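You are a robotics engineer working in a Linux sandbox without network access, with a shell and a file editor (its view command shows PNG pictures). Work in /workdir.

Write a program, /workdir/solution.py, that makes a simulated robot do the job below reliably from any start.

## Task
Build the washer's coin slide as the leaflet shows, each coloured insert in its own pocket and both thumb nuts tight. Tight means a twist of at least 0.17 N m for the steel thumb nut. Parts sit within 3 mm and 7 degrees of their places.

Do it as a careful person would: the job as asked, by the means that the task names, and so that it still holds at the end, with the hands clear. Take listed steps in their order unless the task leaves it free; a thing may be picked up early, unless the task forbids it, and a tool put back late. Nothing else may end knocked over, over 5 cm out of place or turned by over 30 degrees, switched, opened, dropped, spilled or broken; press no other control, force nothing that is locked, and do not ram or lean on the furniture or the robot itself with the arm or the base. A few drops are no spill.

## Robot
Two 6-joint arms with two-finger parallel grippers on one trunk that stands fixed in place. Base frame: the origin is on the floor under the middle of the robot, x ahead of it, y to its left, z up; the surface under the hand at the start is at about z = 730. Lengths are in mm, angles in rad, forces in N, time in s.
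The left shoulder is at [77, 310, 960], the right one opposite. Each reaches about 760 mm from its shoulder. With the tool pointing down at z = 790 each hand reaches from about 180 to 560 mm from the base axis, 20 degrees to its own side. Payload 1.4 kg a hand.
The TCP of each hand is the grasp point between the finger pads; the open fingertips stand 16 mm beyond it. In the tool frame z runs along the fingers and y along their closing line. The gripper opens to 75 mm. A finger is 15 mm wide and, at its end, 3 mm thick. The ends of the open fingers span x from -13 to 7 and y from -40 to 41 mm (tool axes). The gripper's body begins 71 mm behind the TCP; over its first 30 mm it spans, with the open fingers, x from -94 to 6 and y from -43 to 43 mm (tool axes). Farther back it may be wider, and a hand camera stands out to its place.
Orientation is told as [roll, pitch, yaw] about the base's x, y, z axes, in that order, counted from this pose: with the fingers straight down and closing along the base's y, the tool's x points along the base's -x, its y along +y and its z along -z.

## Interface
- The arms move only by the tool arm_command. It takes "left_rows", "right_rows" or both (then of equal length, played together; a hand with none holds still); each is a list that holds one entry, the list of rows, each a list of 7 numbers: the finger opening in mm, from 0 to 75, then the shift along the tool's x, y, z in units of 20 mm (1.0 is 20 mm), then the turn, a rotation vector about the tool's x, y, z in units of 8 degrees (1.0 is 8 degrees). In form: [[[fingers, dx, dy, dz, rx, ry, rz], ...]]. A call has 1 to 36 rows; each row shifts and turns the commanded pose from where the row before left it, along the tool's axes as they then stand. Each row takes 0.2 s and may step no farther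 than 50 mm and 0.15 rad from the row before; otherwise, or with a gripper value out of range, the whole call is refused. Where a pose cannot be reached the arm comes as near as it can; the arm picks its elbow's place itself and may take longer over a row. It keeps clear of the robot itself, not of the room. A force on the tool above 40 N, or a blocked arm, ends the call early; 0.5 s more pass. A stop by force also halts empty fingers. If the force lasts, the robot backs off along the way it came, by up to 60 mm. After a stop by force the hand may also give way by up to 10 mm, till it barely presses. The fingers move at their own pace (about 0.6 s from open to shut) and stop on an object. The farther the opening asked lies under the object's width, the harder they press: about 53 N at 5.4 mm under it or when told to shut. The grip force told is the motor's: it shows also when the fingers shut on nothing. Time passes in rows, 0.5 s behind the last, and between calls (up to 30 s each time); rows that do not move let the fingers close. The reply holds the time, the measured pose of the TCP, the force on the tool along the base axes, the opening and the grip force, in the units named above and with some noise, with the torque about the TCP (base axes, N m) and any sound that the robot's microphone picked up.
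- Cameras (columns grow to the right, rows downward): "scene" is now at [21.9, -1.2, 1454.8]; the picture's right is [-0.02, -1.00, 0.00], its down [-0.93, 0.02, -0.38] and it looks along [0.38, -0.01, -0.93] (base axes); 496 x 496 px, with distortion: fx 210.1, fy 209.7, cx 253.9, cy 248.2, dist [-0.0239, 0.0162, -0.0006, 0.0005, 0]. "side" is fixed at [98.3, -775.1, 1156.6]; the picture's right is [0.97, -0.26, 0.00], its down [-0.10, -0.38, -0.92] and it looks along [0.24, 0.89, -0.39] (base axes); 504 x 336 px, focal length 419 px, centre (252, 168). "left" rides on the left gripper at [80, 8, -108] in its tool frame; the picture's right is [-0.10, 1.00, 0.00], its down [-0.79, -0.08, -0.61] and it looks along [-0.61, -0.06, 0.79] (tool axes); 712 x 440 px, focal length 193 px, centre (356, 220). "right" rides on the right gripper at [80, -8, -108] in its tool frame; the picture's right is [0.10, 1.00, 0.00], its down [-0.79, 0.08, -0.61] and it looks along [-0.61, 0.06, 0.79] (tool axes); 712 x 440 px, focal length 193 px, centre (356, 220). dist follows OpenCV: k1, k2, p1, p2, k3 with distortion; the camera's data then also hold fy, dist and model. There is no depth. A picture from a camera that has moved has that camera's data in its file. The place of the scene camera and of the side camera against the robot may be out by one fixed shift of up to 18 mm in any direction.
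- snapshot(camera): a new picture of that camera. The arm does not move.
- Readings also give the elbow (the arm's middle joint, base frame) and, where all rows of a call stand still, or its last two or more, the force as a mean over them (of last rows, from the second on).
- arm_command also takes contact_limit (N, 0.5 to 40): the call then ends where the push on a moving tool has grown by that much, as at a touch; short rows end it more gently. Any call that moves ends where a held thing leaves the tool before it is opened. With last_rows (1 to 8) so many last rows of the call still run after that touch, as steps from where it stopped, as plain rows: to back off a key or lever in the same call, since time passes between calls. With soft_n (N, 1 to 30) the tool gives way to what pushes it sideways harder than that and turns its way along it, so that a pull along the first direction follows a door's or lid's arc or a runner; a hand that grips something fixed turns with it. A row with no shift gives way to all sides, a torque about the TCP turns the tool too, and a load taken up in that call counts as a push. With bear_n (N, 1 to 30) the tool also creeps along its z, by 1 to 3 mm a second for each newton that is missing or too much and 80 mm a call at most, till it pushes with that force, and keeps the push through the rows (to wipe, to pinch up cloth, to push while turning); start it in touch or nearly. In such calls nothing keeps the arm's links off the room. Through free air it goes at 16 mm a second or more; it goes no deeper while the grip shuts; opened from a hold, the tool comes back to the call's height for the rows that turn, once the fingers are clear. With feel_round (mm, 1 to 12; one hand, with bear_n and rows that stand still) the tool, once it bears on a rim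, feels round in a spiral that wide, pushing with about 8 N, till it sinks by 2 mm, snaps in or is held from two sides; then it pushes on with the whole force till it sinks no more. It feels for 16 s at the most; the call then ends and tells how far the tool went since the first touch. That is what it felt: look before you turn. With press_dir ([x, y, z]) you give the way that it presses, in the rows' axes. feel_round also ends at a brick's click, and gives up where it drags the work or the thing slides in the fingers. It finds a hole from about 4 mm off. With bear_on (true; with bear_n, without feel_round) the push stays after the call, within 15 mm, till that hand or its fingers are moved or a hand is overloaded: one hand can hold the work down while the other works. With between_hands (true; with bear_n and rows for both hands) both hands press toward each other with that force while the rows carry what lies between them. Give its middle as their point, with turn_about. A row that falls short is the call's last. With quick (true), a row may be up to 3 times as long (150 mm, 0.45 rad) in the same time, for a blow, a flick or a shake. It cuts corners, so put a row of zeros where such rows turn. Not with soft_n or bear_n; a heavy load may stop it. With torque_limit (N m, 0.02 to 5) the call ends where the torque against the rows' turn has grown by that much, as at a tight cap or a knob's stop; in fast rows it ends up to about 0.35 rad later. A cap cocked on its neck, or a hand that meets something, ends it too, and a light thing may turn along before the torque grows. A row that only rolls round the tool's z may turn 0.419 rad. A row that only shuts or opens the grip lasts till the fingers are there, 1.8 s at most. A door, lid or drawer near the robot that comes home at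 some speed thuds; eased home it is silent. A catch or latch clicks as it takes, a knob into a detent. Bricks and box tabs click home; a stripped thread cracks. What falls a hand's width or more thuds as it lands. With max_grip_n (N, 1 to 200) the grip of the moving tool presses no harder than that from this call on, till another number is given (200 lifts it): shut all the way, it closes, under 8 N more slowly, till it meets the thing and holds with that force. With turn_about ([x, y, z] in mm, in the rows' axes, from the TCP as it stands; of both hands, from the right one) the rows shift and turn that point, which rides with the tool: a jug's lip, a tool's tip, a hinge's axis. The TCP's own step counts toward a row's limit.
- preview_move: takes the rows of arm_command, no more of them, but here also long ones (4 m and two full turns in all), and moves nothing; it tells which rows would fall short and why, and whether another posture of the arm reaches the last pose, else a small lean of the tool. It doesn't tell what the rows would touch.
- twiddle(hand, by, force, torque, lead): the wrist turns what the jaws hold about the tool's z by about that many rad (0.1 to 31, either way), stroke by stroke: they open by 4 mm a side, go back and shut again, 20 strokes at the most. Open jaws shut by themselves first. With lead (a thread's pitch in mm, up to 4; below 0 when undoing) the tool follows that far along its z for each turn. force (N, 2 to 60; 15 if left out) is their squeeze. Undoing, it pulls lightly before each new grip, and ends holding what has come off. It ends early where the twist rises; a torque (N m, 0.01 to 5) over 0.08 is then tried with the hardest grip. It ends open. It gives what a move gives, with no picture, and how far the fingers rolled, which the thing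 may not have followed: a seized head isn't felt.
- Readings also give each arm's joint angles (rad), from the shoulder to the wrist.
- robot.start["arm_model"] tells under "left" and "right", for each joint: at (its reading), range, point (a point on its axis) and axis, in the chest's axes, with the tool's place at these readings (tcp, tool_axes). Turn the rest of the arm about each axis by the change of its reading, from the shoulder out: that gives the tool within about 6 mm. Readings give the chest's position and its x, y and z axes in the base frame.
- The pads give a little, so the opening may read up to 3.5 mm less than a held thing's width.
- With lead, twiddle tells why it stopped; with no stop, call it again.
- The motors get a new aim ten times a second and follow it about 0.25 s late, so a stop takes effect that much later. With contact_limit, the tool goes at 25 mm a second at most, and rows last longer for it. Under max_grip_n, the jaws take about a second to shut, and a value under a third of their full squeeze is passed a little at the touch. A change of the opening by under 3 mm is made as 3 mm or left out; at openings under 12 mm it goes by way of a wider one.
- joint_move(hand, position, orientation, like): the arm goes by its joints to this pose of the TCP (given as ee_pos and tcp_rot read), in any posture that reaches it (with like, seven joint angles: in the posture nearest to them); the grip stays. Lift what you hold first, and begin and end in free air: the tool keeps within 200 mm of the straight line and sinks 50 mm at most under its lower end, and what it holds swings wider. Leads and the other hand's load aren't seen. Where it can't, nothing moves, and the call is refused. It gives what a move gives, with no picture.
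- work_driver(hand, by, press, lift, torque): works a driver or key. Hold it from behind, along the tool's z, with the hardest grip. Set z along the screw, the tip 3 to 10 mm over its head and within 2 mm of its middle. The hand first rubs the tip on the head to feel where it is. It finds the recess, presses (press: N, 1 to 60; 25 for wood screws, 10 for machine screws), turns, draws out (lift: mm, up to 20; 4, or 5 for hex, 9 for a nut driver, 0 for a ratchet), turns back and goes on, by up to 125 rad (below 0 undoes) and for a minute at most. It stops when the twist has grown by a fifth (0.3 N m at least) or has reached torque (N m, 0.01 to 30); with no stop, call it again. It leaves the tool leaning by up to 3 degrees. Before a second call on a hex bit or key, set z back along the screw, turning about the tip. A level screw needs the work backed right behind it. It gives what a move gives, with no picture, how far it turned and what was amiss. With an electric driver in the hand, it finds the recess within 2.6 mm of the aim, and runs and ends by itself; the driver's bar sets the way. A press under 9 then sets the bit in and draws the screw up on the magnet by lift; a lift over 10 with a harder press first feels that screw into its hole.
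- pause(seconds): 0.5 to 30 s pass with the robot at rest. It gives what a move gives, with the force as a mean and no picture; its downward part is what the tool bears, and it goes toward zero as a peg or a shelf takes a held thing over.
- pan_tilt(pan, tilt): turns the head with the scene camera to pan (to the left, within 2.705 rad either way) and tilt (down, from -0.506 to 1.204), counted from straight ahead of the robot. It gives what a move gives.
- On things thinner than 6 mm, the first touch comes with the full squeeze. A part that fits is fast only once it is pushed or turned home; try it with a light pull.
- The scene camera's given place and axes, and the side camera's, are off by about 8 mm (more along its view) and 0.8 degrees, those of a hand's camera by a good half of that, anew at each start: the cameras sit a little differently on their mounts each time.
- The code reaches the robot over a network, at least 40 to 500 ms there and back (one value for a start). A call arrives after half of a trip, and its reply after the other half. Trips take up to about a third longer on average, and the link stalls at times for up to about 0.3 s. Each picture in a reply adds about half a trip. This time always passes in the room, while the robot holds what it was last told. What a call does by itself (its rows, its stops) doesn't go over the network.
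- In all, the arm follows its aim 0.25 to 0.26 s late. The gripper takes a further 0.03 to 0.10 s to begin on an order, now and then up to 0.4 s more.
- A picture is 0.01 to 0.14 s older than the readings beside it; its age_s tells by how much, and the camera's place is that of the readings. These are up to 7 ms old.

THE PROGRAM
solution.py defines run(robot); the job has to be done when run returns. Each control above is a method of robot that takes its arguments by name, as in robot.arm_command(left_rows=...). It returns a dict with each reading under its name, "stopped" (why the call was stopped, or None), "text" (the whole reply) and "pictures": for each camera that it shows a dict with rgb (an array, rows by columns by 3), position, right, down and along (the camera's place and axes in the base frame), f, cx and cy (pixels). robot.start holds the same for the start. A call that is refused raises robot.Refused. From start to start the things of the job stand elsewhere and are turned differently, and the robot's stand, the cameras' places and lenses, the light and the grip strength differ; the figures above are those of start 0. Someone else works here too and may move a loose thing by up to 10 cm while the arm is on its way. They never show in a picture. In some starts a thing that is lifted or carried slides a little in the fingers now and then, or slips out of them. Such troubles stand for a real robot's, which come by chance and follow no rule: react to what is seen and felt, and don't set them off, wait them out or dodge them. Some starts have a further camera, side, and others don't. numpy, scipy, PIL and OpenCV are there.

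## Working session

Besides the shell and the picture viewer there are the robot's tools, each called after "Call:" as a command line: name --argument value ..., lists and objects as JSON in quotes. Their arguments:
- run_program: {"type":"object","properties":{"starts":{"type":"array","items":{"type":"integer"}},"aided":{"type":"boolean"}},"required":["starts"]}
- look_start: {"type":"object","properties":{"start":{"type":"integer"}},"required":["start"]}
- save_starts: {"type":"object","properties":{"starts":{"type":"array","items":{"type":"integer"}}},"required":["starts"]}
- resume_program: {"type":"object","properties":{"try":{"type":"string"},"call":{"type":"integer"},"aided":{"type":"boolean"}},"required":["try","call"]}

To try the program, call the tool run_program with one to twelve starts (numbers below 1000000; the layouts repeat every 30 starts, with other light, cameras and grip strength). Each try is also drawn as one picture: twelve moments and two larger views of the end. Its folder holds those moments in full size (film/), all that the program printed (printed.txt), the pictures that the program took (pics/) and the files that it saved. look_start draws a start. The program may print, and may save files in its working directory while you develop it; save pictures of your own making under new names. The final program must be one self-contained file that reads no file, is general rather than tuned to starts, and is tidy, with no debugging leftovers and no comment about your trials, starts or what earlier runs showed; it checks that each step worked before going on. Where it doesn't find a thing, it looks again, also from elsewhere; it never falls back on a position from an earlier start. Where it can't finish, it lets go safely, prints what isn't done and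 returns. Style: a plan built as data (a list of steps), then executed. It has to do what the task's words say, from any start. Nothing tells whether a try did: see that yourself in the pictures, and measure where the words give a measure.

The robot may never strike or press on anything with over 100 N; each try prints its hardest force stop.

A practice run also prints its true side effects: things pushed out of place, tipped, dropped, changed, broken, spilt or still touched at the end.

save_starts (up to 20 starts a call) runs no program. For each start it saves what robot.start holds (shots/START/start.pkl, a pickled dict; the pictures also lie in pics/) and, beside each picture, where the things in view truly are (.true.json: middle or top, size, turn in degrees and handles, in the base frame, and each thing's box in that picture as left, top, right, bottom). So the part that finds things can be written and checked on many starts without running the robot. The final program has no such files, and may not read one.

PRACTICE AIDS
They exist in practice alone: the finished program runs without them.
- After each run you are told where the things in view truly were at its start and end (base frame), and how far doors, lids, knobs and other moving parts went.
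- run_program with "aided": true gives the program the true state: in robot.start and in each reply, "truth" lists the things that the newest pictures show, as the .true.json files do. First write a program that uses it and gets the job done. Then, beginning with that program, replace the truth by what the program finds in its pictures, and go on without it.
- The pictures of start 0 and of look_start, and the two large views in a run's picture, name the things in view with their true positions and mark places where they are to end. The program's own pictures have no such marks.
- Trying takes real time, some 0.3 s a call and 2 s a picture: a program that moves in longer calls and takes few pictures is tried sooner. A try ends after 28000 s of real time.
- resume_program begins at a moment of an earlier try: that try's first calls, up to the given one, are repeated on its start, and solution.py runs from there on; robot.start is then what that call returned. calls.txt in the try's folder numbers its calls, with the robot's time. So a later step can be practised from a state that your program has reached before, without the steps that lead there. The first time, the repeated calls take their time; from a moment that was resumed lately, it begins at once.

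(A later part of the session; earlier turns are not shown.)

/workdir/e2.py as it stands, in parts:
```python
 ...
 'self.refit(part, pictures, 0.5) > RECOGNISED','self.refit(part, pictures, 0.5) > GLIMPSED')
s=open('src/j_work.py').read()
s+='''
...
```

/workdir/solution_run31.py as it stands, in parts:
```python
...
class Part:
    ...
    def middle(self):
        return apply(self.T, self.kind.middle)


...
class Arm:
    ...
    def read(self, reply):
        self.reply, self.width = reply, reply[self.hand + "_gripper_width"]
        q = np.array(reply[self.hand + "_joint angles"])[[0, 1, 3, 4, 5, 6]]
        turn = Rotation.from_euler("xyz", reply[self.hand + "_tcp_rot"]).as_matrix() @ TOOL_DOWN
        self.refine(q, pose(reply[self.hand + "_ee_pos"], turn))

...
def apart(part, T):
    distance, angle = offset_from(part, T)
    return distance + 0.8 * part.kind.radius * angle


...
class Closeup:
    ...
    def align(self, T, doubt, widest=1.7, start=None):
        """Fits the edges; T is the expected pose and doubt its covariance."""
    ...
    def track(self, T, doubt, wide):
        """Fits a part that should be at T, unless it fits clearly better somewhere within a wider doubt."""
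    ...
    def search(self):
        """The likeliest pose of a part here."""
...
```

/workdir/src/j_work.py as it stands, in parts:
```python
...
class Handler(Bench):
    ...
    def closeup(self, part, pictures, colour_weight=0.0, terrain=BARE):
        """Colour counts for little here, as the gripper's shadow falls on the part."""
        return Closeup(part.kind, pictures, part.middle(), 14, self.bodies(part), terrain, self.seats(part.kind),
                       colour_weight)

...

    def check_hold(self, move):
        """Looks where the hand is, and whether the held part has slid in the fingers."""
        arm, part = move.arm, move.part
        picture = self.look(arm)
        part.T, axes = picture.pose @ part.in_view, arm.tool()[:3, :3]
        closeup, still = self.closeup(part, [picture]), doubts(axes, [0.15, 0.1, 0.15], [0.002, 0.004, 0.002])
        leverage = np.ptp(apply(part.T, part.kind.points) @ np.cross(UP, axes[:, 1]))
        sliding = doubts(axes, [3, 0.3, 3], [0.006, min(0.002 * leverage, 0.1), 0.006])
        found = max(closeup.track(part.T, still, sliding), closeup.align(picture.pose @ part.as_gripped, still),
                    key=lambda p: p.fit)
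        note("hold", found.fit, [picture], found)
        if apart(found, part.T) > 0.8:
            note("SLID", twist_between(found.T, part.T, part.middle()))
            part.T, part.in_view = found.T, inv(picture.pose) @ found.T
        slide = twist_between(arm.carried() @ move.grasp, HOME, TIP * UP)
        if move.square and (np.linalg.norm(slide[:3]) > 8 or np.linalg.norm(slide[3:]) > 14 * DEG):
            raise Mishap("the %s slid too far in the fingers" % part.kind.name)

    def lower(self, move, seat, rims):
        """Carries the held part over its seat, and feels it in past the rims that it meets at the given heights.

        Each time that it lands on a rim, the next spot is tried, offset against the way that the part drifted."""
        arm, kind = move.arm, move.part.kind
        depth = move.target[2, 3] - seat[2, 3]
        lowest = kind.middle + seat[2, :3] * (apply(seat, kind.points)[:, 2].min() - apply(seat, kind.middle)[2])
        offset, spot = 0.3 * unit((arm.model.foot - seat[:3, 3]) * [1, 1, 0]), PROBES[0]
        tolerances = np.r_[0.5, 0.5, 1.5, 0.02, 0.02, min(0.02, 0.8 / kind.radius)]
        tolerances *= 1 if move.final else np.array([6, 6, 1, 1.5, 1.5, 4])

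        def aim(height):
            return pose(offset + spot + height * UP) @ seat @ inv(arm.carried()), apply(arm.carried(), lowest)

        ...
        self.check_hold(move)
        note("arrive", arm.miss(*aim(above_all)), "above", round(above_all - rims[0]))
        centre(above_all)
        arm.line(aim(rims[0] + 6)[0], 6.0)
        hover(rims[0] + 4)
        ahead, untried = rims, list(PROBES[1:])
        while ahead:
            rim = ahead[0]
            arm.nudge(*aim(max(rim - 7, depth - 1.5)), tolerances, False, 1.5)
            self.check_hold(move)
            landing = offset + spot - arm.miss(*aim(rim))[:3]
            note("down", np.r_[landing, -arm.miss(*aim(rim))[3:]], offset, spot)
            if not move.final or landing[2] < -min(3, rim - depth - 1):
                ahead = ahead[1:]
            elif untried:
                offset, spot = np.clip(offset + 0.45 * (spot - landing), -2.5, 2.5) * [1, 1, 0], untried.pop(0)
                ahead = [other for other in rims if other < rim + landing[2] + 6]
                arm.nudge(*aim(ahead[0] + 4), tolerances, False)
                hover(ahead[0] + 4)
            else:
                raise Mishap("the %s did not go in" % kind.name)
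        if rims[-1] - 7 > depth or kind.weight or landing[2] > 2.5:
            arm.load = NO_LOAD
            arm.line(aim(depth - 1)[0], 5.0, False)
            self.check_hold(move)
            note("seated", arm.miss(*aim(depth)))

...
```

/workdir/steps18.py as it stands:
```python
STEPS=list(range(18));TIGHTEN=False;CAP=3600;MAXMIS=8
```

```bash
cd /workdir && awk '/MOVE black insert/{n++} n>=2' runs/035_start80/notes.txt | awk '/TIME black/{exit} 1' | grep -v track | cut -c1-140 | head -100; cat tiles.py
```

```text
471 MOVE black insert right [-37 -341 14] True True 0.59 26.00 [-0.26 -0.00 -0.97] [-0.26 0.00 -0.97]
474 refit black insert 0.60 [-0.09 -1.06 -0.19] #192(0.68) T[-0 -0 -0.3] tilt0
474 over [-0.3 0.8 -0.7|-0.3 -0.5 -0.6]
477 refit black insert 0.64 [0.24 -0.09 -0.26] #193(0.64) T[-0 0 -0.1] tilt0
477 at [-0.4 -0.2 -2.0|-0.2 0.1 -0.3]
479 refit black insert 0.64 [0.21 -0.03 -0.26] #194(0.64) T[-0 0 0.2] tilt0
479 at [0.2 -0.5 -0.8|-0.3 0.1 0.0]
480 width 25.10 26.00 32.50
481 closed 0.48 [-0.03 0.15 -0.01] [-0.00 -0.00 -0.00] #195(0.63) T[-1 1 1.2] tilt0
482 lifted [0.2 0.2 -1.6|0.0 -0.1 0.0]
484 hold 0.32 #196(0.63) T[-1 -1 0.5] tilt1
484 arrive [4.3 -2.5 3.3|0.0 -0.6 -0.4] above 25
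486 hold 0.26 #197(0.63) T[-1 -0 0.5] tilt1
486 hover [0.8 1.3 1.3|0.4 -0.2 0.1]
490 hold 0.17 #198(0.63) T[-1 -0 0.5] tilt0
490 hover [-0.0 0.0 -1.7|0.0 0.1 0.4]
492 hold 0.26 #199(0.62) T[-0 -0 0.3] tilt1
492 down [-0.8 -0.5 -1.0|-0.1 0.3 -0.4] [-0.28 -0.11 0.00] [0.00 0.00 0.00]
494 hold 0.20 #200(0.62) T[-0 -0 0.8] tilt0
494 hover [-0.3 0.3 1.5|0.1 0.1 -0.5]
496 hold 0.50 #201(0.63) T[-3 -1 -4.5] tilt1
496 SLID [2.8 0.0 5.4|0.0 -0.3 -0.0]
496 down [3.3 0.1 -1.2|-0.1 -0.1 0.1] [0.07 0.09 0.00] [0.00 0.00 0.00]
498 hold 0.32 #202(0.62) T[-1 -0 1.1] tilt1
498 SLID [-2.7 0.0 -5.3|-0.0 0.3 0.0]
498 hover [-1.9 -0.6 6.8|-0.1 -0.1 0.1]
502 hold 0.26 #203(0.63) T[-1 -1 0.7] tilt1
502 hover [-0.0 -0.1 0.3|-0.1 -0.2 0.4]
504 hold 0.26 #204(0.62) T[-1 -1 0.3] tilt1
504 down [-2.4 -0.5 -1.1|-0.2 0.7 -0.2] [-1.43 0.05 0.00] [0.00 0.00 0.00]
506 hold 0.29 #205(0.61) T[-1 -0 0.1] tilt1
506 hover [3.1 1.3 4.9|0.1 -0.8 0.4]
510 hold 0.23 #206(0.63) T[-0 -0 0.8] tilt0
510 hover [0.2 0.3 1.4|-0.2 -0.0 0.3]
512 hold 0.54 #207(0.62) T[-4 -0 -3.5] tilt0
512 SLID [3.6 -0.0 4.0|0.0 0.2 -0.0]
512 down [5.1 0.9 -2.3|0.1 0.3 -0.3] [-0.33 0.27 0.00] [1.05 0.76 0.00]
514 hold 0.16 #208(0.61) T[-4 -1 -3.3] tilt1
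514 hover [-3.7 0.0 -2.6|-0.4 -0.9 0.2]
518 hold 0.32 #209(0.63) T[-5 -1 -3.4] tilt2
518 hover [1.0 1.2 -1.7|-0.3 -2.0 0.1]
522 hold 0.30 #210(0.63) T[-5 -0 -3.5] tilt2
522 hover [0.2 0.3 -1.8|-0.4 -1.8 -0.6]
526 hold 0.30 #211(0.63) T[-5 -1 -3.5] tilt2
526 hover [0.2 0.1 -1.8|-0.5 -1.8 -0.3]
530 hold 0.29 #212(0.63) T[-5 -1 -3.5] tilt2
530 hover [0.2 -0.1 -1.8|-0.6 -1.8 -0.1]
535 hold 0.25 #213(0.61) T[-1 -1 1.3] tilt2
535 SLID [-3.7 0.0 -4.0|-0.0 -0.2 0.0]
535 down [-6.2 1.5 -1.0|0.4 1.7 0.3] [-2.17 0.21 0.00] [-0.40 1.24 0.00]
537 hold 0.21 #214(0.60) T[-1 -0 0.8] tilt1
537 hover [3.0 1.3 4.7|0.4 -1.1 -0.0]
541 hold 0.25 #215(0.62) T[-1 -1 0.1] tilt0
541 hover [-2.1 -0.2 -7.1|-0.1 0.4 -0.6]
544 hold 0.28 #216(0.63) T[-1 -0 1.1] tilt1
544 hover [0.5 0.2 0.8|0.1 -0.5 0.1]
546 hold 0.27 #217(0.63) T[-0 -1 0.4] tilt1
546 down [-0.7 0.1 -1.1|-0.1 0.5 -0.1] [0.46 0.11 0.00] [-1.30 0.00 0.00]
548 hold 0.19 #218(0.62) T[-0 -1 0.5] tilt0
548 hover [-0.5 -1.3 -1.8|0.0 -0.1 0.1]
551 hold 0.20 #219(0.63) T[-1 -0 0.9] tilt1
551 hover [0.0 -0.0 0.5|0.4 -0.3 -0.1]
553 hold 0.53 #220(0.62) T[-5 -0 -3.1] tilt1
553 SLID [3.9 0.0 3.7|0.0 0.3 -0.0]
553 down [4.4 -0.2 -1.6|-0.3 0.8 0.1] [0.18 0.07 0.00] [-0.40 -1.24 0.00]
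555 hold 0.31 #221(0.62) T[-5 -0 -3.3] tilt2
555 hover [1.8 -0.0 -0.6|0.3 -2.1 -0.0]
559 hold 0.32 #222(0.63) T[-5 -1 -2.4] tilt2
559 hover [-0.4 -0.3 -0.7|0.3 -1.6 -0.7]
563 hold 0.30 #223(0.63) T[-5 -0 -2.4] tilt2
563 hover [-0.4 -0.1 -0.7|0.3 -1.6 -1.0]
567 hold 0.33 #224(0.63) T[-5 -1 -2.5] tilt2
567 hover [-0.1 -0.5 0.3|0.3 -1.7 -0.5]
571 hold 0.33 #225(0.62) T[-5 -1 -2.6] tilt2
571 hover [-0.1 0.2 0.2|0.5 -1.7 -1.3]
576 hold 0.35 #226(0.63) T[-4 -1 -3.4] tilt1
576 down [1.0 0.5 2.6|0.0 1.4 0.0] [-1.95 -0.38 0.00] [1.05 -0.76 0.00]
578 hold 0.34 #227(0.62) T[-5 -1 -3.4] tilt1
578 hover [-0.7 -0.3 1.4|-0.0 -1.5 -1.0]
582 hold 0.29 #228(0.62) T[-4 -0 -2.6] tilt1
582 hover [-1.0 -0.5 0.1|-0.1 -1.4 0.6]
586 hold 0.28 #229(0.63) T[-5 -1 -2.4] tilt2
586 hover [-0.1 0.1 -0.8|0.1 -1.6 0.3]
590 hold 0.29 #230(0.63) T[-5 -1 -2.4] tilt2
590 hover [-0.1 0.1 -0.8|0.1 -1.6 0.2]
594 hold 0.29 #231(0.63) T[-1 -1 1.1] tilt2
594 SLID [-3.9 0.0 -3.6|-0.0 -0.3 0.0]
594 hover [3.7 0.1 2.9|0.1 -1.3 0.3]
599 hold 0.53 #232(0.63) T[-5 -0 -3.5] tilt1
599 SLID [3.8 0.0 3.9|0.0 0.3 -0.0]
599 down [4.3 -0.1 -4.2|-0.4 0.9 -0.3] [-1.91 -0.93 -0.00] [1.99 1.15 0.00]
601 hold 0.47 #233(0.62) T[-4 -0 -3.1] tilt1
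601 seated [-5.2 -0.7 -4.3|-0.4 1.2 0.2]
604 refit black insert 0.39 [0.42 0.77 1.15] #234(0.63) T[1 -0 -0.9] tilt0
604 placed [0.4 0.8 1.1|-0.2 0.1 -0.2]
import sys,pickle,cv2,numpy as np
# tiles.py RUN first last [words]
d=pickle.load(open(f'/workdir/runs/{sys.argv[1]}/log.pkl','rb'));a,b=map(int,sys.argv[2:4]);w=sys.argv[4:]
ims=[cv2.imdecode(im,1) for n,k,im in d['tiles'] if a<=n<=b and (not w or k in w)][:40];n=8
g=np.zeros((200*((len(ims)+n-1)//n),200*min(n,len(ims)),3),'u1')
for k,i in enumerate(ims): g[k//n*200:k//n*200+200,k%n*200:k%n*200+200]=i
cv2.imwrite('/workdir/v/a.png',g)
```

```bash
cd /workdir && cat > a3.py <<'E'
import pickle,cv2,numpy as np
d=pickle.load(open('runs/035_start80/log.pkl','rb'))
want=[195,196,198,199,201,202,207,209,217,220,232,234]
ims=[cv2.resize(cv2.imdecode(im,1),(380,380),interpolation=cv2.INTER_CUBIC) for n,k,im in d['tiles'] if n in want]
cv2.imwrite('v/a.png',np.vstack([np.hstack(ims[k:k+4]) for k in (0,4,8)]))
E
python a3.py; grep -n "class Closeup" -A 168 solution.py
```

```text
1446:class Closeup:
1447-    """What several pictures show around one place; poses of a kind of part are tried against them.
1448-
1449-    seats: the poses in which such a part sits when it is built in."""
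1450-
1451-    def __init__(self, kind, pictures, point, reach, others, terrain, seats, colour_weight=0.5):
1452-        self.kind, self.point, self.reach, self.heights = kind, point, reach, terrain.supports
1453-        self.cuts = [picture.around(point, 0.8 * kind.radius + reach) for picture in pictures]
1454-        self.others, self.colour_weight = others, colour_weight
1455-        self.seats = [T for T in seats if np.linalg.norm((apply(T, kind.middle) - point)[:2]) < reach]
1456-        self.grains = {}
1457-
1458-    def outlines(self, T):
1459-        outlines = (Outline(cut, self.kind.shape, T, self.others) for cut in self.cuts)
1460-        return [outline for outline in outlines if len(outline.rows) > 3]
1461-
1462-    def scorer(self, T, blur, outlines):
1463-        """A function that tells how well the edges fit under twists of the pose T; blur is in mm."""
1464-        terms, pivot, total = [], apply(T, self.kind.middle), 1e-6
1465-        for outline in outlines:
1466-            cut = outline.picture
1467-            if (cut, blur) not in self.grains:
1468-                self.grains[cut, blur] = np.clip(cut.grain(max(blur * cut.scale, 0.8)), -1, 1)
1469-            points, expected = outline.template(T)
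1470-            step = len(points) // 90 + 1
1471-            terms.append((cut, points[::step], step * expected[::step].astype(np.float32).ravel()))
1472-            total += np.linalg.norm(expected, axis=1).sum() / max(outline.share, 0.5) ** 0.5
1473-
1474-        def score(twists):
1475-            return sum((pick(self.grains[cut, blur], cut.project(twisted(points, twists, pivot)))
1476-                       .reshape(len(twists), -1) @ expected for cut, points, expected in terms),
1477-                       np.zeros(len(twists))) / total
1478-
1479-        return score
1480-
1481-    def tint(self, T, outlines):
1482-        middle = apply(T, self.kind.middle)
1483-        return np.median([np.median(o.picture.tints(o.picture.project(0.6 * apply(T, o.rows[:, :3]) + 0.4 * middle)), 0)
1484-                          for o in outlines], 0)
1485-
1486-    def sweep(self, rest, headings):
1487-        """The best places and headings for a part that lies in one way, level or leaning on what is under it."""
1488-        kind, step = self.kind, max(2.4, self.kind.radius / 12)
1489-        side = np.arange(-self.reach, self.reach + 0.1, step)
1490-        shifts = np.array([[x, y, 0] for x, y in product(side, side) if math.hypot(x, y) < 1.15 * self.reach])
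1491-        found = []
1492-        for heading in np.linspace(0, headings, int(headings * kind.radius / (2.6 * step)) + 1, endpoint=False):
1493-            T = pose(self.point, rz(heading) @ rest) @ pose(-kind.middle)
1494-            points = apply(T, kind.points)
1495-            low = points[points[:, 2] < points[:, 2].min() + 3]
1496-            low = low[::len(low) // 60 + 1]
1497-            ground = self.heights[cells(low + shifts[:, None])] - low[:, 2]
1498-            rises = (ground[:, None] - np.cross(LEANS[:, None], low - self.point)[..., 2]).max(2)
1499-            level, sunk = (np.c_[shifts[:, :2], rise, 0 * shifts] for rise in (rises[:, 0], ground.mean(1)))
1500-            leaning = np.c_[shifts[:, :2], rises.min(1), LEANS[rises.argmin(1)]]
1501-            twists = np.vstack([level] + [x[x[:, 2] < level[:, 2] - 2] for x in (sunk, leaning)])
1502-            T[2, 3] += twists[:, 2].mean()
1503-            twists[:, 2] -= twists[:, 2].mean()
1504-            scores = self.scorer(T, 0.8 * step, self.outlines(T))(twists)
1505-            found.append((scores.max(), nudged(T, twists[scores.argmax()], apply(T, kind.middle))))
1506-        return sorted(found, key=lambda x: -x[0])
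1507-
1508-    def home_in(self, T, spread):
1509-        """Improves a pose that may be off by about spread mm."""
1510-        while spread > 1.2:
1511-            scale = np.r_[spread, spread, 0.7 * spread, [1.2 * spread / self.kind.radius] * 3]
1512-            score = self.scorer(T, round(0.7 * spread, 1), self.outlines(T))
1513-            step = climb(lambda v: score(v) - 0.003 * ((v / scale) ** 2).sum(1), scale, 7, 100)[0]
1514-            T, spread = nudged(T, step, apply(T, self.kind.middle)), spread / 2.2
1515-        return T
1516-
1517-    def align(self, T, doubt, widest=1.7, start=None):
1518-        """Fits the edges; T is the expected pose and doubt its covariance."""
1519-        pivot, prior, found = apply(T, self.kind.middle), np.linalg.inv(doubt), T if start is None else start
1520-        for k, spread in enumerate(spreads(widest)):
1521-            if k % 3 == 0:
1522-                outlines = self.outlines(found)
1523-            if not outlines:
1524-                return Part(self.kind, T, doubt)
1525-            H, b, _ = edge_equations([(outline, found) for outline in outlines], pivot, spread)
1526-            found = nudged(found, np.linalg.solve(H + prior, b - prior @ twist_between(found, T, pivot)), pivot)
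1527-        part = Part(self.kind, found, np.linalg.inv(H + prior))
1528-        part.edge_fit, part.tint = self.scorer(found, 0.5, outlines)(np.zeros((1, 6)))[0], self.tint(found, outlines)
1529-        part.fit = part.edge_fit * self.kind.likeness(part.tint) ** self.colour_weight
1530-        return part
1531-
1532-    def track(self, T, doubt, wide):
1533-        """Fits a part that should be at T, unless it fits clearly better somewhere within a wider doubt."""
1534-        near, root, pivot, start = self.align(T, doubt), np.linalg.cholesky(wide), apply(T, self.kind.middle), T
1535-        for share in (1.0, 0.4):
1536-            score = self.scorer(start, share * max(2.0, self.kind.radius / 25), self.outlines(start))
1537-            step = climb(lambda v: score(v @ root.T) - 0.005 * (v * v).sum(1), np.full(6, share), 8, 120)[0]
1538-            start = nudged(start, root @ step, pivot)
1539-        far = max((self.align(T, wide, start=x) for x in (T, start)), key=lambda p: p.fit - 0.015 * apart(p, T))
1540-        note("  track", near.fit, far.fit, twist_between(far.T, T, pivot))
1541-        return far if far.fit > 1.2 * near.fit + 0.04 + 0.015 * min(apart(far, T), 8) else near
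1542-
1543-    def own_edge_fit(self, T):
1544-        """How well those edges fit that would not show without the part: an empty pocket has much the same rim."""
1545-        outlines = self.outlines(T)
1546-        for outline in outlines:
1547-            pixels = outline.picture.project(apply(T, outline.rows[:, :3]))
1548-            outline.rows = outline.rows[pick(off_edges(outline.picture, self.others), pixels, cv2.INTER_NEAREST) > 0]
1549-        outlines = [outline for outline in outlines if len(outline.rows)]
1550-        count = sum(len(outline.rows) for outline in outlines)
1551-        return max(self.scorer(T, 0.5, outlines)(np.zeros((1, 6)))[0], 0) * count / (count + 8)
1552-
1553-    def buried(self, T):
1554-        points = apply(T, 0.7 * self.kind.points + 0.3 * self.kind.middle)
1555-        return np.any([shape.holds(apply(inv(place), points), 0) for shape, place in self.others], 0).mean() > 0.65
1556-
1557-    def rest(self, T):
1558-        """Fits the pose of a part that lies on something, level if the pictures agree."""
1559-        kind = self.kind
1560-        free = self.align(T, np.diag(np.r_[[2.0] * 3, [2.5 / kind.radius] * 3] ** 2))
1561-        if any(offset_from(free, seat)[0] < 3 for seat in self.seats):
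1562-            free.fit *= min(1, 1.4 * self.own_edge_fit(free.T) / max(free.edge_fit, 0.01))
1563-            return free
1564-        if self.buried(free.T):
1565-            return Part(kind, T, free.doubt)
1566-        level = levelled(kind, free.T)
1567-        gaps = clearances(kind, level, self.heights)
1568-        level[2, 3] -= gaps[gaps > -4.5].min(initial=20)
1569-        if apart(free, level) < 5:
1570-            flat = self.align(level, np.diag(np.r_[2, 2, 0.1, np.array([0.1, 0.1, 2.5]) / kind.radius] ** 2))
1571-            if flat.fit > 0.9 * free.fit:
1572-                return flat
1573-        gaps = clearances(kind, free.T, self.heights)
1574-        free.fit *= 0.95 * np.mean(gaps > -2.5) ** 2 / (1 + (max(gaps.min() - 2, 0) / 3) ** 2)
1575-        return free
1576-
1577-    def shading_fits(self, options):
1578-        """How well the shading of a part's faces agrees with each of a few poses, against the best of them."""
1579-        misfits = []
1580-        for cut in (outline.picture for outline in self.outlines(options[0].T) if outline.share > 0.4):
1581-            single, band = copy.copy(self), np.zeros_like(cut.free)
1582-            single.cuts = [cut]
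1583-            poses = [single.align(option.T, doubts(np.eye(3), [1] * 3, [0.005] * 3), 3.3).T for option in options]
1584-            for T, outline in ((T, outline) for T in poses for outline in single.outlines(T)):
1585-                for pixel in cut.project(apply(T, outline.rows[:, :3])).round().astype(int).tolist():
1586-                    cv2.circle(band, pixel, int(1 + 1.5 * cut.scale), 1, -1)
1587-            misfits.append([shading_misfit(cut, self.kind.shape, T, band * cut.free > 0) for T in poses])
1588-        misfits = np.mean(misfits or [[0]], 0)
1589-        return np.exp(2.5 * (misfits.min() - misfits))
1590-
1591-    def either_way(self, part):
1592-        """The turn of a part that fits best, with its lead over the next; on the board, most parts stand upright."""
1593-        options = [part] + [self.rest(part.T @ turn) for turn in self.kind.lookalikes]
1594-        merits = np.array([p.fit * (1.6 if p.T[2, 2] > 0.85 and p.middle()[2] > 6 else 1) for p in options])
1595-        if self.kind in INSERTS and part.fit > 0.15:
1596-            merits *= self.shading_fits(options)
1597-        if self.kind is PLATE:
1598-            lettering = np.array([apply(p.T, PRICE_LETTERING) for p in options])
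1599-            merits *= np.exp(8 * np.mean([cut.tints(cut.project(lettering))[..., 0] for cut in self.cuts], (0, 2)))
1600-        best = options[merits.argmax()]
1601-        best.lead = merits.max() / np.delete(merits, merits.argmax()).max(initial=0.01)
1602-        return best
1603-
1604-    def search(self):
1605-        """The likeliest pose of a part here."""
1606-        found = sorted((x for rest in self.kind.rests for x in self.sweep(*rest)[:2]), key=lambda x: -x[0])
1607-        spread = max(2.4, self.kind.radius / 12)
1608-        parts = [self.rest(self.home_in(T, spread)) for score, T in found[:3] if score >= 0.85 * found[0][0]]
1609-        parts += [self.rest(seat) for seat in self.seats]
1610-        return max(parts, key=lambda part: part.fit, default=Part(self.kind, HOME))
1611-
1612-
1613-def loose_edges(picture, bodies, printed):
1614-    """How densely the picture shows edges that neither the known bodies nor the printed sheets account for."""
```

View /workdir/v/a.png

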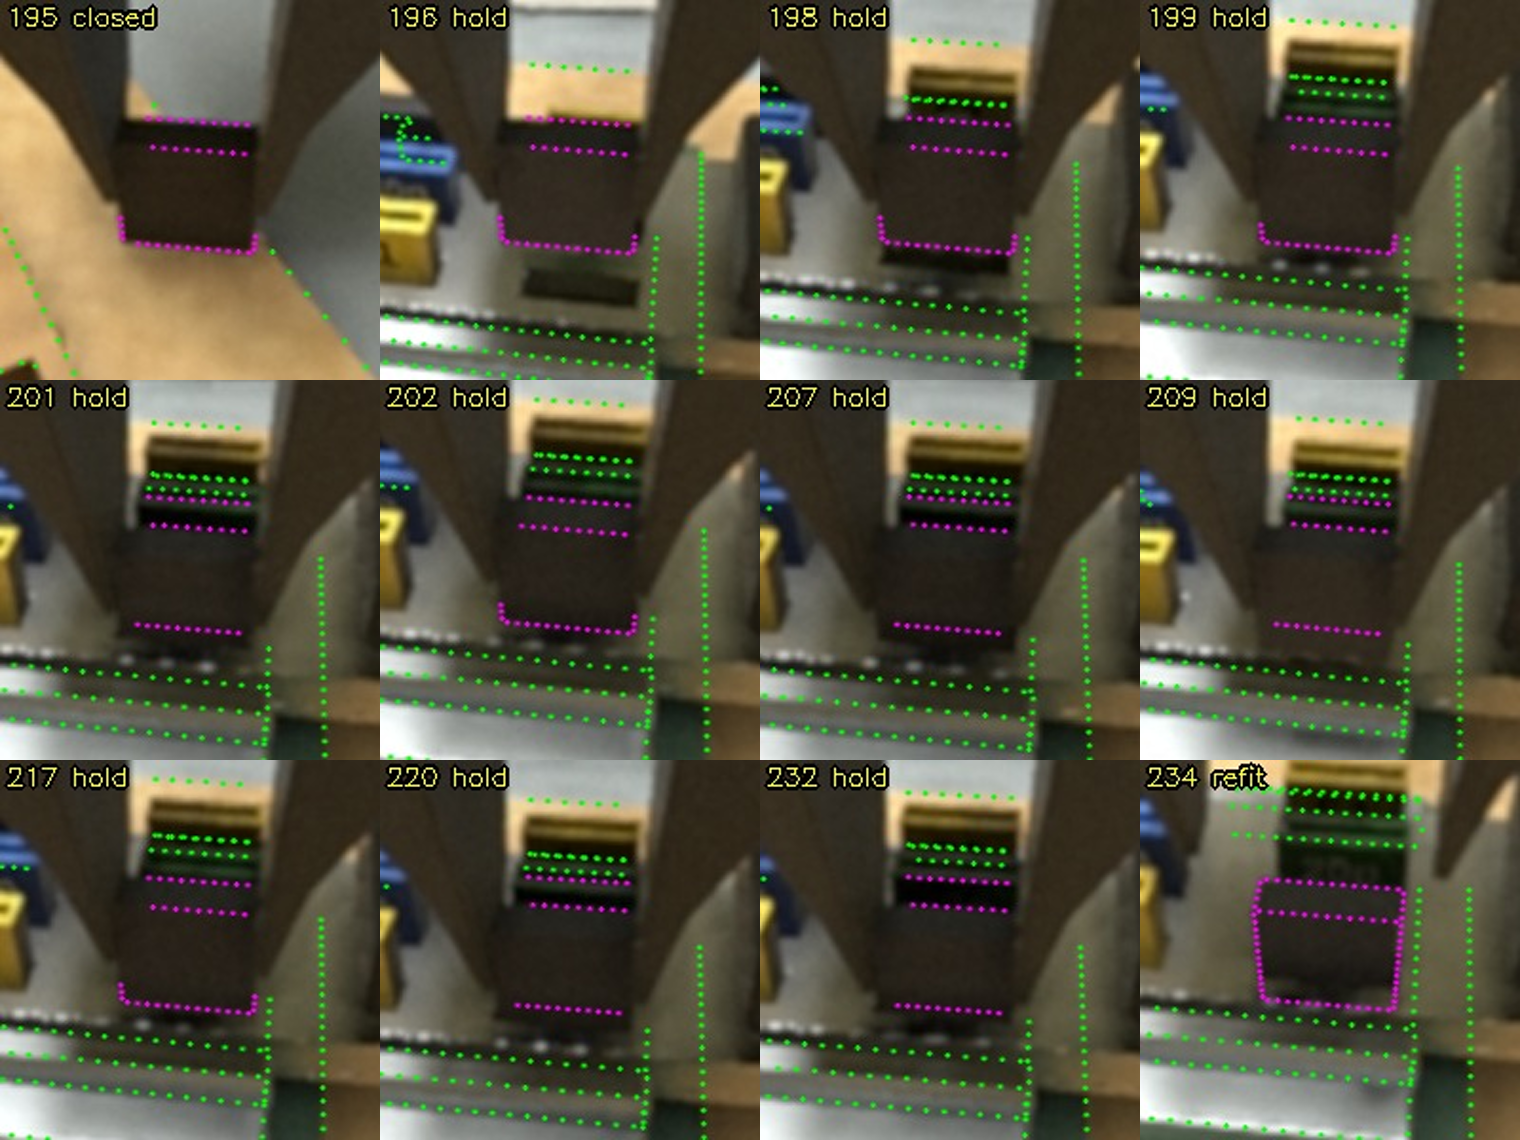

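```bash
cd /workdir && cat > a4.py <<'E'
import glob,re,numpy as np
for f in sorted(glob.glob('runs/0[23]*/notes.txt')):
    if int(f[5:8])<24 or '033_start87' in f: continue
    kind=None;T=None;fit=None;last='';pend=None;tr=''
    for l in open(f):
        w=l.split()
        if len(w)<2: continue
        if pend and w[1] in('hover','down','arrive','seated','MISHAP','REST'):
            print(pend,w[1]);pend=None
        if w[1]=='MOVE': kind=' '.join(w[2:4])
        if w[1]=='track': tr=' '.join(w[2:4])
        if w[1]=='hold':
            m=re.search(r'T\[(.*?)\]',l);T=np.array(m.group(1).split(),float) if m else None;fit=w[2]
        if w[1]=='SLID' and T is not None:
            s=np.array([float(x) for x in re.findall(r'-?\d+\.\d',l)])
            if np.linalg.norm(s[:3])<1.5: continue
            after,before=np.linalg.norm(T-[0,0,.5]),np.linalg.norm(T+s[:3]-[0,0,.5])
            pend='%s %s %-14s %s near/far %s fit %s before %.1f after %.1f %s'%(f[5:-10],w[0],kind,s,tr,fit,before,after,'FALSE' if after>before else 'real ')
E
python a4.py | cut -c1-170
```

```text
024_start18 734 ratchet bar    [-1.   0.1  3.6  0.3  1.9 -0.1] near/far 0.10 0.27 fit 0.27 before 1.9 after 2.8 FALSE down
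024_start18 1207 blue insert    [ 1.1  0.   3.1  0.   0.2 -0. ] near/far 0.21 0.50 fit 0.50 before 6.2 after 6.0 real  seated
024_start18 1387 yellow insert  [ 2.3  0.  -0.3  0.  -1.3 -0. ] near/far 0.32 0.48 fit 0.48 before 6.5 after 4.4 real  down
024_start18 1777 black insert   [ 1.8  0.1  0.3  0.  -1.  -0. ] near/far 0.20 0.32 fit 0.32 before 3.8 after 2.0 real  hover
024_start18 1819 chute cover    [ 2.9 -0.1  1.  -0.2  0.   0.3] near/far 0.12 0.56 fit 0.56 before 9.9 after 7.1 real  arrive
024_start24 439 return spring  [-0.   1.5  0.1 -3.9  0.   0. ] near/far 0.32 0.47 fit 0.47 before 2.2 after 3.4 FALSE hover
024_start24 609 green insert   [-1.2 -0.1 -1.5 -0.1 13.2  0. ] near/far 0.31 0.50 fit 0.50 before 1.4 after 1.5 FALSE hover
024_start24 612 green insert   [ 2.7  0.   0.  -0.  -3.6 -0. ] near/far 0.27 0.47 fit 0.47 before 1.9 after 2.7 FALSE hover
024_start24 668 black insert   [-1.3 -0.  -1.9 -0.  -0.9  0. ] near/far 0.13 0.32 fit 0.32 before 4.4 after 3.1 real  arrive
024_start28 370 black insert   [ 2.1 -0.  -1.5  0.  -5.   0.1] near/far 0.12 0.52 fit 0.52 before 3.9 after 1.6 real  arrive
024_start28 1085 return spring  [ 1.1  2.9  3.1 -6.   2.3 -0. ] near/far 0.21 0.45 fit 0.45 before 3.7 after 4.0 FALSE arrive
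024_start28 1186 black insert   [-1.  -0.9 -2.6  1.9 -2.3  0.1] near/far -0.09 0.00 fit 0.00 before 171.2 after 171.3 FALSE hover
026_start16 142 guide roller   [-0.6  0.6 -1.6 -1.4 -1.4  0. ] near/far 0.08 0.42 fit 0.42 before 2.3 after 0.5 real  arrive
026_start16 186 coin carrier   [ 0.1  0.2 -4.9 -0.7  0.2  0. ] near/far 0.20 0.56 fit 0.56 before 5.6 after 1.2 real  arrive
026_start16 445 blue insert    [ 1.3  0.   3.2 -0.   1.4  0. ] near/far 0.21 0.45 fit 0.45 before 1.0 after 4.4 FALSE down
026_start16 500 yellow insert  [ 0.9  0.   2.3 -0.   1.8 -0. ] near/far 0.28 0.53 fit 0.53 before 0.2 after 2.7 FALSE seated
027_start37 149 guide roller   [-1.6 -1.  -0.4  0.3 -0.6 -0. ] near/far 0.07 0.29 fit 0.29 before 3.3 after 2.0 real  arrive
027_start39 620 black insert   [-2.  -0.   3.3  0.4 28.8  0. ] near/far 0.17 0.42 fit 0.42 before 2.2 after 4.2 FALSE MISHAP
027_start39 623 black insert   [-0.2 -0.3  2.1  8.3 -3.3  0.1] near/far 0.10 0.40 fit 0.40 before 2.7 after 4.7 FALSE arrive
027_start39 875 price plate    [-1.1 -0.   1.3  0.  -0.2 -0.1] near/far 0.25 0.40 fit 0.40 before 0.7 after 2.2 FALSE down
027_start42 423 blue insert    [-1.6 -0.  -1.1 -0.  -0.8  0. ] near/far 0.36 0.58 fit 0.58 before 5.1 after 4.1 real  hover
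027_start56 205 coin carrier   [ 0.8 -0.1 -7.  -0.3 -1.6 -0.1] near/far 0.08 0.61 fit 0.61 before 6.0 after 1.1 real  arrive
027_start56 311 ratchet bar    [-0.4 -0.  -1.6  0.  -1.2 -0. ] near/far 0.16 0.53 fit 0.53 before 3.9 after 2.5 real  arrive
027_start56 390 return spring  [-0.  -1.5  0.3 -0.  -0.  -0. ] near/far -0.16 -0.05 fit -0.05 before 1.8 after 1.0 real  arrive
028_start33 641 black insert   [-1.4 -0.1  2.6 -0.   4.2  0.1] near/far 0.24 0.47 fit 0.47 before 3.3 after 6.3 FALSE MISHAP
028_start33 847 price plate    [ 2.8  0.1 -1.6  0.1  8.5  0.1] near/far 0.37 0.59 fit 0.59 before 2.3 after 5.1 FALSE hover
028_start33 851 price plate    [ 0.2  0.1 -1.8  0.   2.5  0. ] near/far 0.18 0.45 fit 0.45 before 4.8 after 5.3 FALSE hover
028_start36 295 return spring  [-0.4  0.8  3.1 -1.8  0.   0.1] near/far 0.15 0.31 fit 0.31 before 2.0 after 2.1 FALSE arrive
028_start36 297 return spring  [-0.1  1.5 -0.4  4.6 -0.   0.1] near/far 0.14 0.34 fit 0.34 before 3.0 after 3.3 FALSE hover
028_start36 331 return spring  [-0.2  1.2 -3.9  5.6 -0.1 -0.2] near/far 0.26 0.44 fit 0.44 before 2.7 after 3.9 FALSE hover
028_start36 340 return spring  [ 0.4 -3.3  1.6 -8.4  0.3  0.2] near/far 0.00 0.00 fit 0.38 before 4.3 after 2.8 real  down
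028_start36 407 black insert   [ 0.7 -0.  -1.7  0.3 12.6  0.2] near/far 0.25 0.46 fit 0.46 before 0.4 after 1.7 FALSE arrive
028_start36 409 black insert   [ -0.   -0.    1.5   0.  -12.4  -0. ] near/far 0.36 0.59 fit 0.59 before 2.3 after 2.0 real  hover
028_start36 526 green insert   [ 0.8 -0.  -3.1  0.1  4.4  0. ] near/far 0.19 0.45 fit 0.45 before 3.4 after 1.4 real  arrive
028_start36 754 price plate    [ 0.8 -0.1 -3.3 -0.  -3.5  0. ] near/far 0.09 0.52 fit 0.52 before 4.6 after 2.5 real  arrive
028_start40 201 coin carrier   [-1.  -0.2 -7.4 -0.4  2.4  0.2] near/far 0.17 0.58 fit 0.58 before 7.9 after 1.4 real  arrive
028_start40 467 yellow insert  [ 1.5  0.   3.5 -0.   3.1 -0. ] near/far 0.22 0.57 fit 0.57 before 0.6 after 4.3 FALSE seated
028_start43 586 return spring  [-0.2  1.5  0.2 -1.4 -0.  -0.3] near/far 0.33 0.48 fit 0.48 before 1.9 after 3.3 FALSE down
028_start43 588 return spring  [ 0.2 -1.5 -0.2  1.4 -0.   0.4] near/far 0.36 0.43 fit 0.41 before 3.8 after 2.3 real  down
028_start43 666 black insert   [-1.6  0.  -2.8 -0.   6.1 -0. ] near/far 0.26 0.44 fit 0.44 before 2.1 after 4.2 FALSE hover
028_start43 670 black insert   [ 2.   0.1  3.  -0.1 -7.3  0.3] near/far 0.22 0.55 fit 0.55 before 3.7 after 1.0 real  hover
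028_start43 765 green insert   [ 0.9  0.   3.2 -0.   2.3 -0. ] near/far 0.25 0.53 fit 0.53 before 1.4 after 3.7 FALSE down
028_start60 693 yellow insert  [ 1.   0.  -1.4  0.   6.9  0. ] near/far 0.28 0.48 fit 0.48 before 5.5 after 5.3 real  down
028_start67 228 ratchet bar    [-1.   0.4  1.4 -0.7 -1.7  0.1] near/far 0.41 0.58 fit 0.58 before 0.8 after 1.6 FALSE hover
028_start67 471 black insert   [-0.3  0.2 -1.8  0.6  0.6  0. ] near/far 0.18 0.40 fit 0.40 before 3.8 after 2.1 real  arrive
029_start11 277 price plate    [-0.1 -0.2 -1.9 -5.   0.  -0.1] near/far 0.31 0.55 fit 0.55 before 3.7 after 3.2 real  arrive
029_start11 279 price plate    [0.1 0.1 1.9 5.  0.1 0. ] near/far 0.33 0.36 fit 0.36 before 2.1 after 2.3 FALSE hover
029_start11 281 price plate    [-0.  -0.3 -1.9 -5.4 -0.1 -0. ] near/far 0.25 0.48 fit 0.48 before 2.2 after 2.2 FALSE hover
029_start8 77 chute cover    [-0.4  0.1 -2.5  0.1  0.2 -0.1] near/far 0.10 0.57 fit 0.57 before 3.7 after 1.4 real  arrive
029_start8 222 price plate    [-1.8 -0.  -0.8 -0.1 -0.   0. ] near/far 0.31 0.47 fit 0.47 before 1.9 after 0.1 real  hover
029_start8 224 price plate    [-4.  -0.   1.8  0.1 -0.   0. ] near/far 0.11 0.46 fit 0.46 before 1.4 after 5.3 FALSE down
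030_start8 334 return spring  [-0.1 -1.4  1.5  5.5 -0.1  0. ] near/far 0.11 0.32 fit 0.32 before 2.6 after 3.9 FALSE hover
030_start8 517 yellow insert  [ 0.   0.4  3.1 -0.6 -0.   0. ] near/far 0.08 0.29 fit 0.29 before 1.7 after 4.5 FALSE arrive
030_start8 586 green insert   [ 0.5 -0.   2.3 -0.  -0.   0. ] near/far 0.32 0.52 fit 0.52 before 1.5 after 3.2 FALSE seated
033_start89 101 guide roller   [ 1.1  0.3 -2.1  0.6 -2.1 -0. ] near/far 0.16 0.31 fit 0.31 before 1.8 after 1.5 real  down
033_start89 228 coin carrier   [ 0.7 -0.1 -4.5 -0.3 -1.3 -0. ] near/far 0.15 0.65 fit 0.65 before 4.4 after 1.0 real  arrive
035_start80 212 ratchet bar    [ 0.1 -1.9  0.1  1.1  0.  -0.1] near/far 0.21 0.35 fit 0.35 before 1.2 after 1.3 FALSE hover
035_start80 496 black insert   [ 2.8  0.   5.4  0.  -0.3 -0. ] near/far 0.20 0.50 fit 0.50 before 1.1 after 5.9 FALSE down
035_start80 498 black insert   [-2.7  0.  -5.3 -0.   0.3  0. ] near/far 0.30 0.38 fit 0.32 before 6.0 after 1.2 real  hover
035_start80 512 black insert   [ 3.6 -0.   4.   0.   0.2 -0. ] near/far 0.22 0.54 fit 0.54 before 0.4 after 5.7 FALSE down
035_start80 535 black insert   [-3.7  0.  -4.  -0.  -0.2  0. ] near/far 0.23 0.28 fit 0.25 before 5.8 after 1.6 real  down
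035_start80 553 black insert   [ 3.9  0.   3.7  0.   0.3 -0. ] near/far 0.25 0.53 fit 0.53 before 1.1 after 6.2 FALSE down
035_start80 594 black insert   [-3.9  0.  -3.6 -0.  -0.3  0. ] near/far 0.28 0.30 fit 0.29 before 5.8 after 1.5 real  hover
035_start80 599 black insert   [ 3.8  0.   3.9  0.   0.3 -0. ] near/far 0.18 0.53 fit 0.53 before 1.2 after 6.4 FALSE down
```

```bash
cd /workdir && python - <<'E'
f='src/j_work.py';s=open(f).read()
def rep(a,b):
    global s
    assert s.count(a)==1,(a,s.count(a));s=s.replace(a,b)
rep('''    def check_hold(self, move):
        """Looks where the hand is, and whether the held part has slid in the fingers."""
''','''    def check_hold(self, move, lowered=False):
        """Looks where the hand is, and whether the held part has slid in the fingers.

        Gentle lowering cannot push a light part up in the grip, though the edges around its seat may suggest it."""
''')
rep('''        found = max(closeup.track(part.T, still, sliding), closeup.align(picture.pose @ part.as_gripped, still),
                    key=lambda p: p.fit)
''','''        unmoved = closeup.align(picture.pose @ part.as_gripped, still)
        found = max(closeup.track(part.T, still, sliding), unmoved, key=lambda p: p.fit)
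        risen = found.middle()[2] > max(part.middle()[2], unmoved.middle()[2]) + 1.2
''')
rep('''        if apart(found, part.T) > 0.8:
''','''        if apart(found, part.T) > 0.8 and not (lowered and risen and not part.kind.weight):
''')
rep('''tolerances, False, 1.5)
            self.check_hold(move)
''','''tolerances, False, 1.5)
            self.check_hold(move, lowered=True)
''')
rep('''5.0, False)
            self.check_hold(move)
''','''5.0, False)
            self.check_hold(move, lowered=True)
''')
rep('''        Each time that it lands on a rim, the next spot is tried, offset against the way that the part drifted."""
''','''        Each time that it lands on a rim, the next spot is tried, offset against the way that the part drifted.
        If it is caught on something higher up, it is lifted off and centred again."""
''')
open(f,'w').write(s)
E
./mk.sh exp_a.py steps18.py && python final.py && diff solution_run31.py final_solution.py
```

```text
2561 lines; longest 120
2069a2070
> CAUGHT_HEIGHT = 8.0
2179,2180c2180,2183
<     def check_hold(self, move):
<         """Looks where the hand is, and whether the held part has slid in the fingers."""
---
>     def check_hold(self, move, lowered=False):
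>         """Looks where the hand is, and whether the held part has slid in the fingers.
> 
>         Gentle lowering cannot push a light part up in the grip, though the edges around its seat may suggest it."""
2187,2189c2190,2193
<         found = max(closeup.track(part.T, still, sliding), closeup.align(picture.pose @ part.as_gripped, still),
<                     key=lambda p: p.fit)
<         if apart(found, part.T) > 0.8:
---
>         unmoved = closeup.align(picture.pose @ part.as_gripped, still)
>         found = max(closeup.track(part.T, still, sliding), unmoved, key=lambda p: p.fit)
>         risen = found.middle()[2] > max(part.middle()[2], unmoved.middle()[2]) + 1.2
>         if apart(found, part.T) > 0.8 and not (lowered and risen and not part.kind.weight):
2198c2202,2203
<         Each time that it lands on a rim, the next spot is tried, offset against the way that the part drifted."""
---
>         Each time that it lands on a rim, the next spot is tried, offset against the way that the part drifted.
>         If it is caught on something higher up, it is lifted off and centred again."""
2208a2214,2218
>         def centre(height):
>             for _ in range(2):
>                 if np.linalg.norm(arm.miss(*aim(height))[:2]) > 6:
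>                     arm.line(aim(height)[0], 6.0)
> 
2212,2214c2222,2229
<                 if np.abs(arm.miss(*aim(height)) / tolerances).max() < 1.3:
<                     break
<                 if arm.strayed(aim(height)[0]):
---
>                 miss = arm.miss(*aim(height))
>                 if np.abs(miss / tolerances).max() < 1.3:
>                     return
>                 caught = -miss[2] > CAUGHT_HEIGHT
>                 if caught:
>                     arm.line(aim(height - miss[2] + 10)[0], 6.0, False)
>                     centre(height - miss[2] + 10)
>                 if caught or arm.strayed(aim(height)[0]):
2216a2232,2233
>             if caught and -arm.miss(*aim(height))[2] > CAUGHT_HEIGHT:
>                 raise Mishap("the %s is caught above its seat" % kind.name)
2218c2235,2237
<         arm.travel(aim(rims[0] + 25)[0], self.terrain(), 7 + kind.radius / 8)
---
>         terrain, clearance = self.terrain(), 7 + kind.radius / 8
>         above_all = max(terrain.depth(aim(0)[0][None], arm.points(), 2)[0] + clearance, rims[0] + 25)
>         arm.travel(aim(above_all)[0], terrain, clearance)
2219a2239
>         centre(above_all)
2226c2246
<             self.check_hold(move)
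---
>             self.check_hold(move, lowered=True)
2240c2260
<             self.check_hold(move)
---
>             self.check_hold(move, lowered=True)
```

Call:
run_program --starts '[80,89]' --aided true

```text
start 80: the program ran to its end; ended at 1164 s after 744 calls; force stops 0; side effects: none; picture: runs/036_start80/film.png
truly, at the start (base frame, mm): coin carrier middle [398.0, -28.0, 765.0], turned -80.0 degrees; guide roller middle [512.0, 284.0, 749.0], turned -166.0 degrees; guide roller middle [475.0, 235.0, 749.0], turned -90.0 degrees; guide roller middle [420.0, 172.0, 749.0], turned -14.0 degrees; guide roller middle [605.0, 198.0, 749.0], turned -132.0 degrees; return spring middle [332.0, 124.0, 748.0], turned 18.0 degrees; return spring middle [594.0, 275.0, 748.0], turned -40.0 degrees; ratchet bar middle [369.0, -252.0, 750.0], turned 97.0 degrees; yellow coin insert middle [470.0, -164.0, 753.0], turned 45.0 degrees; black blank insert middle [467.0, -92.0, 753.0], turned -67.0 degrees; blue coin insert middle [454.0, -225.0, 753.0], turned 61.0 degrees; green coin insert middle [316.0, -280.0, 743.0], turned 98.0 degrees; black blank insert middle [521.0, -332.0, 753.0], turned 57.0 degrees; yellow coin insert middle [331.0, -345.0, 753.0], turned -147.0 degrees; chute cover middle [392.0, 304.0, 754.0], turned -90.0 degrees; price plate middle [435.0, -282.0, 761.0], turned -89.0 degrees
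truly, at the end (base frame, mm): coin carrier middle [553.0, -47.0, 777.0], turned -89.0 degrees; guide roller middle [514.0, -20.0, 769.0], turned -108.0 degrees; guide roller middle [513.0, 39.0, 769.0], turned -76.0 degrees; guide roller middle [591.0, 40.0, 769.0], turned 46.0 degrees; guide roller middle [592.0, -20.0, 769.0], turned -74.0 degrees; return spring middle [570.0, 79.0, 768.0], turned -89.0 degrees; return spring middle [532.0, 77.0, 768.0], turned -89.0 degrees; ratchet bar middle [553.0, -6.0, 773.0], turned 90.0 degrees; yellow coin insert middle [534.0, -54.0, 776.0], turned 90.0 degrees; black blank insert middle [572.0, -53.0, 776.0], turned -89.0 degrees; blue coin insert middle [553.0, -54.0, 776.0], turned 91.0 degrees; green coin insert middle [553.0, -100.0, 776.0], turned 91.0 degrees; black blank insert middle [534.0, -100.0, 776.0], turned 91.0 degrees; yellow coin insert middle [572.0, -100.0, 776.0], turned -89.0 degrees; chute cover middle [551.0, 36.0, 799.0], turned -89.0 degrees; price plate middle [551.0, 48.0, 817.0], turned -89.0 degrees
 168 s: the guide roller is in place
 198 s: the guide roller is in place
 230 s: the guide roller is in place
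 234 s: the guide roller is not there; trying again
 320 s: the guide roller is in place
 371 s: the coin carrier is in place
 534 s: the ratchet bar is in place
 573 s: the return spring is in place
 610 s: the return spring is in place
 647 s: the black insert is in place
 686 s: the yellow insert is in place
 717 s: the blue insert is in place
 782 s: the green insert is in place
 841 s: the yellow insert is in place
 872 s: the black insert is in place
 939 s: the chute cover is in place
 994 s: the thumb nut is in place
1072 s: the thumb nut is in place
1132 s: the price plate is in place
The coin slide is built and both nuts are tight.
cpu 89 real 2409 mishaps ['130 MISHAP the guide roller is not there']

start 89: the program ran to its end; ended at 1386 s after 720 calls; force stops 0; side effects: none; picture: runs/036_start89/film.png
truly, at the start (base frame, mm): coin carrier middle [366.0, 131.0, 764.0], turned -53.0 degrees; guide roller middle [428.0, -74.0, 749.0], turned 73.0 degrees; guide roller middle [613.0, 207.0, 749.0], turned 25.0 degrees; guide roller middle [634.0, 398.0, 739.0], turned 1.0 degrees; guide roller middle [561.0, 365.0, 749.0], turned 39.0 degrees; return spring middle [557.0, 216.0, 748.0], turned -32.0 degrees; return spring middle [622.0, 125.0, 748.0], turned 88.0 degrees; ratchet bar middle [273.0, -145.0, 740.0], turned -86.0 degrees; yellow coin insert middle [642.0, -199.0, 734.0], turned -89.0 degrees; black blank insert middle [499.0, -179.0, 753.0], turned -6.0 degrees; blue coin insert middle [370.0, -260.0, 753.0], turned 36.0 degrees; green coin insert middle [439.0, -159.0, 753.0], turned -154.0 degrees; black blank insert middle [309.0, -2.0, 753.0], turned 26.0 degrees; yellow coin insert middle [380.0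, -143.0, 753.0], turned -10.0 degrees; chute cover middle [404.0, 342.0, 759.0], turned -128.0 degrees; price plate middle [388.0, -206.0, 761.0], turned -94.0 degrees
truly, at the end (base frame, mm): coin carrier middle [526.0, 18.0, 777.0], turned -94.0 degrees; guide roller middle [571.0, 101.0, 769.0], turned 2.0 degrees; guide roller middle [567.0, 42.0, 769.0], turned 84.0 degrees; guide roller middle [489.0, 47.0, 769.0], turned -171.0 degrees; guide roller middle [494.0, 107.0, 769.0], turned 8.0 degrees; return spring middle [516.0, 144.0, 768.0], turned -94.0 degrees; return spring middle [555.0, 142.0, 768.0], turned 86.0 degrees; ratchet bar middle [529.0, 58.0, 773.0], turned -94.0 degrees; yellow coin insert middle [506.0, 12.0, 776.0], turned -94.0 degrees; black blank insert middle [502.0, -33.0, 776.0], turned -94.0 degrees; blue coin insert middle [525.0, 11.0, 776.0], turned 86.0 degrees; green coin insert middle [522.0, -35.0, 776.0], turned -94.0 degrees; black blank insert middle [543.0, 9.0, 776.0], turned 86.0 degrees; yellow coin insert middle [541.0, -36.0, 776.0], turned -94.0 degrees; chute cover middle [531.0, 101.0, 799.0], turned -94.0 degrees; price plate middle [532.0, 114.0, 817.0], turned -94.0 degrees
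 193 s: the guide roller is in place
 262 s: the guide roller is in place
 300 s: the guide roller is in place
 392 s: the guide roller is in place
 446 s: the coin carrier is in place
 541 s: the ratchet bar is in place
 598 s: the return spring is in place
 656 s: the return spring is in place
 700 s: the black insert is in place
 748 s: the yellow insert is in place
 812 s: the blue insert is in place
 858 s: the green insert is in place
1011 s: the yellow insert is in place
1071 s: the black insert is in place
1137 s: the chute cover is in place
1182 s: the thumb nut is in place
1289 s: the thumb nut is in place
1366 s: the price plate is in place
The coin slide is built and both nuts are tight.
cpu 119 real 2565 mishaps []
```

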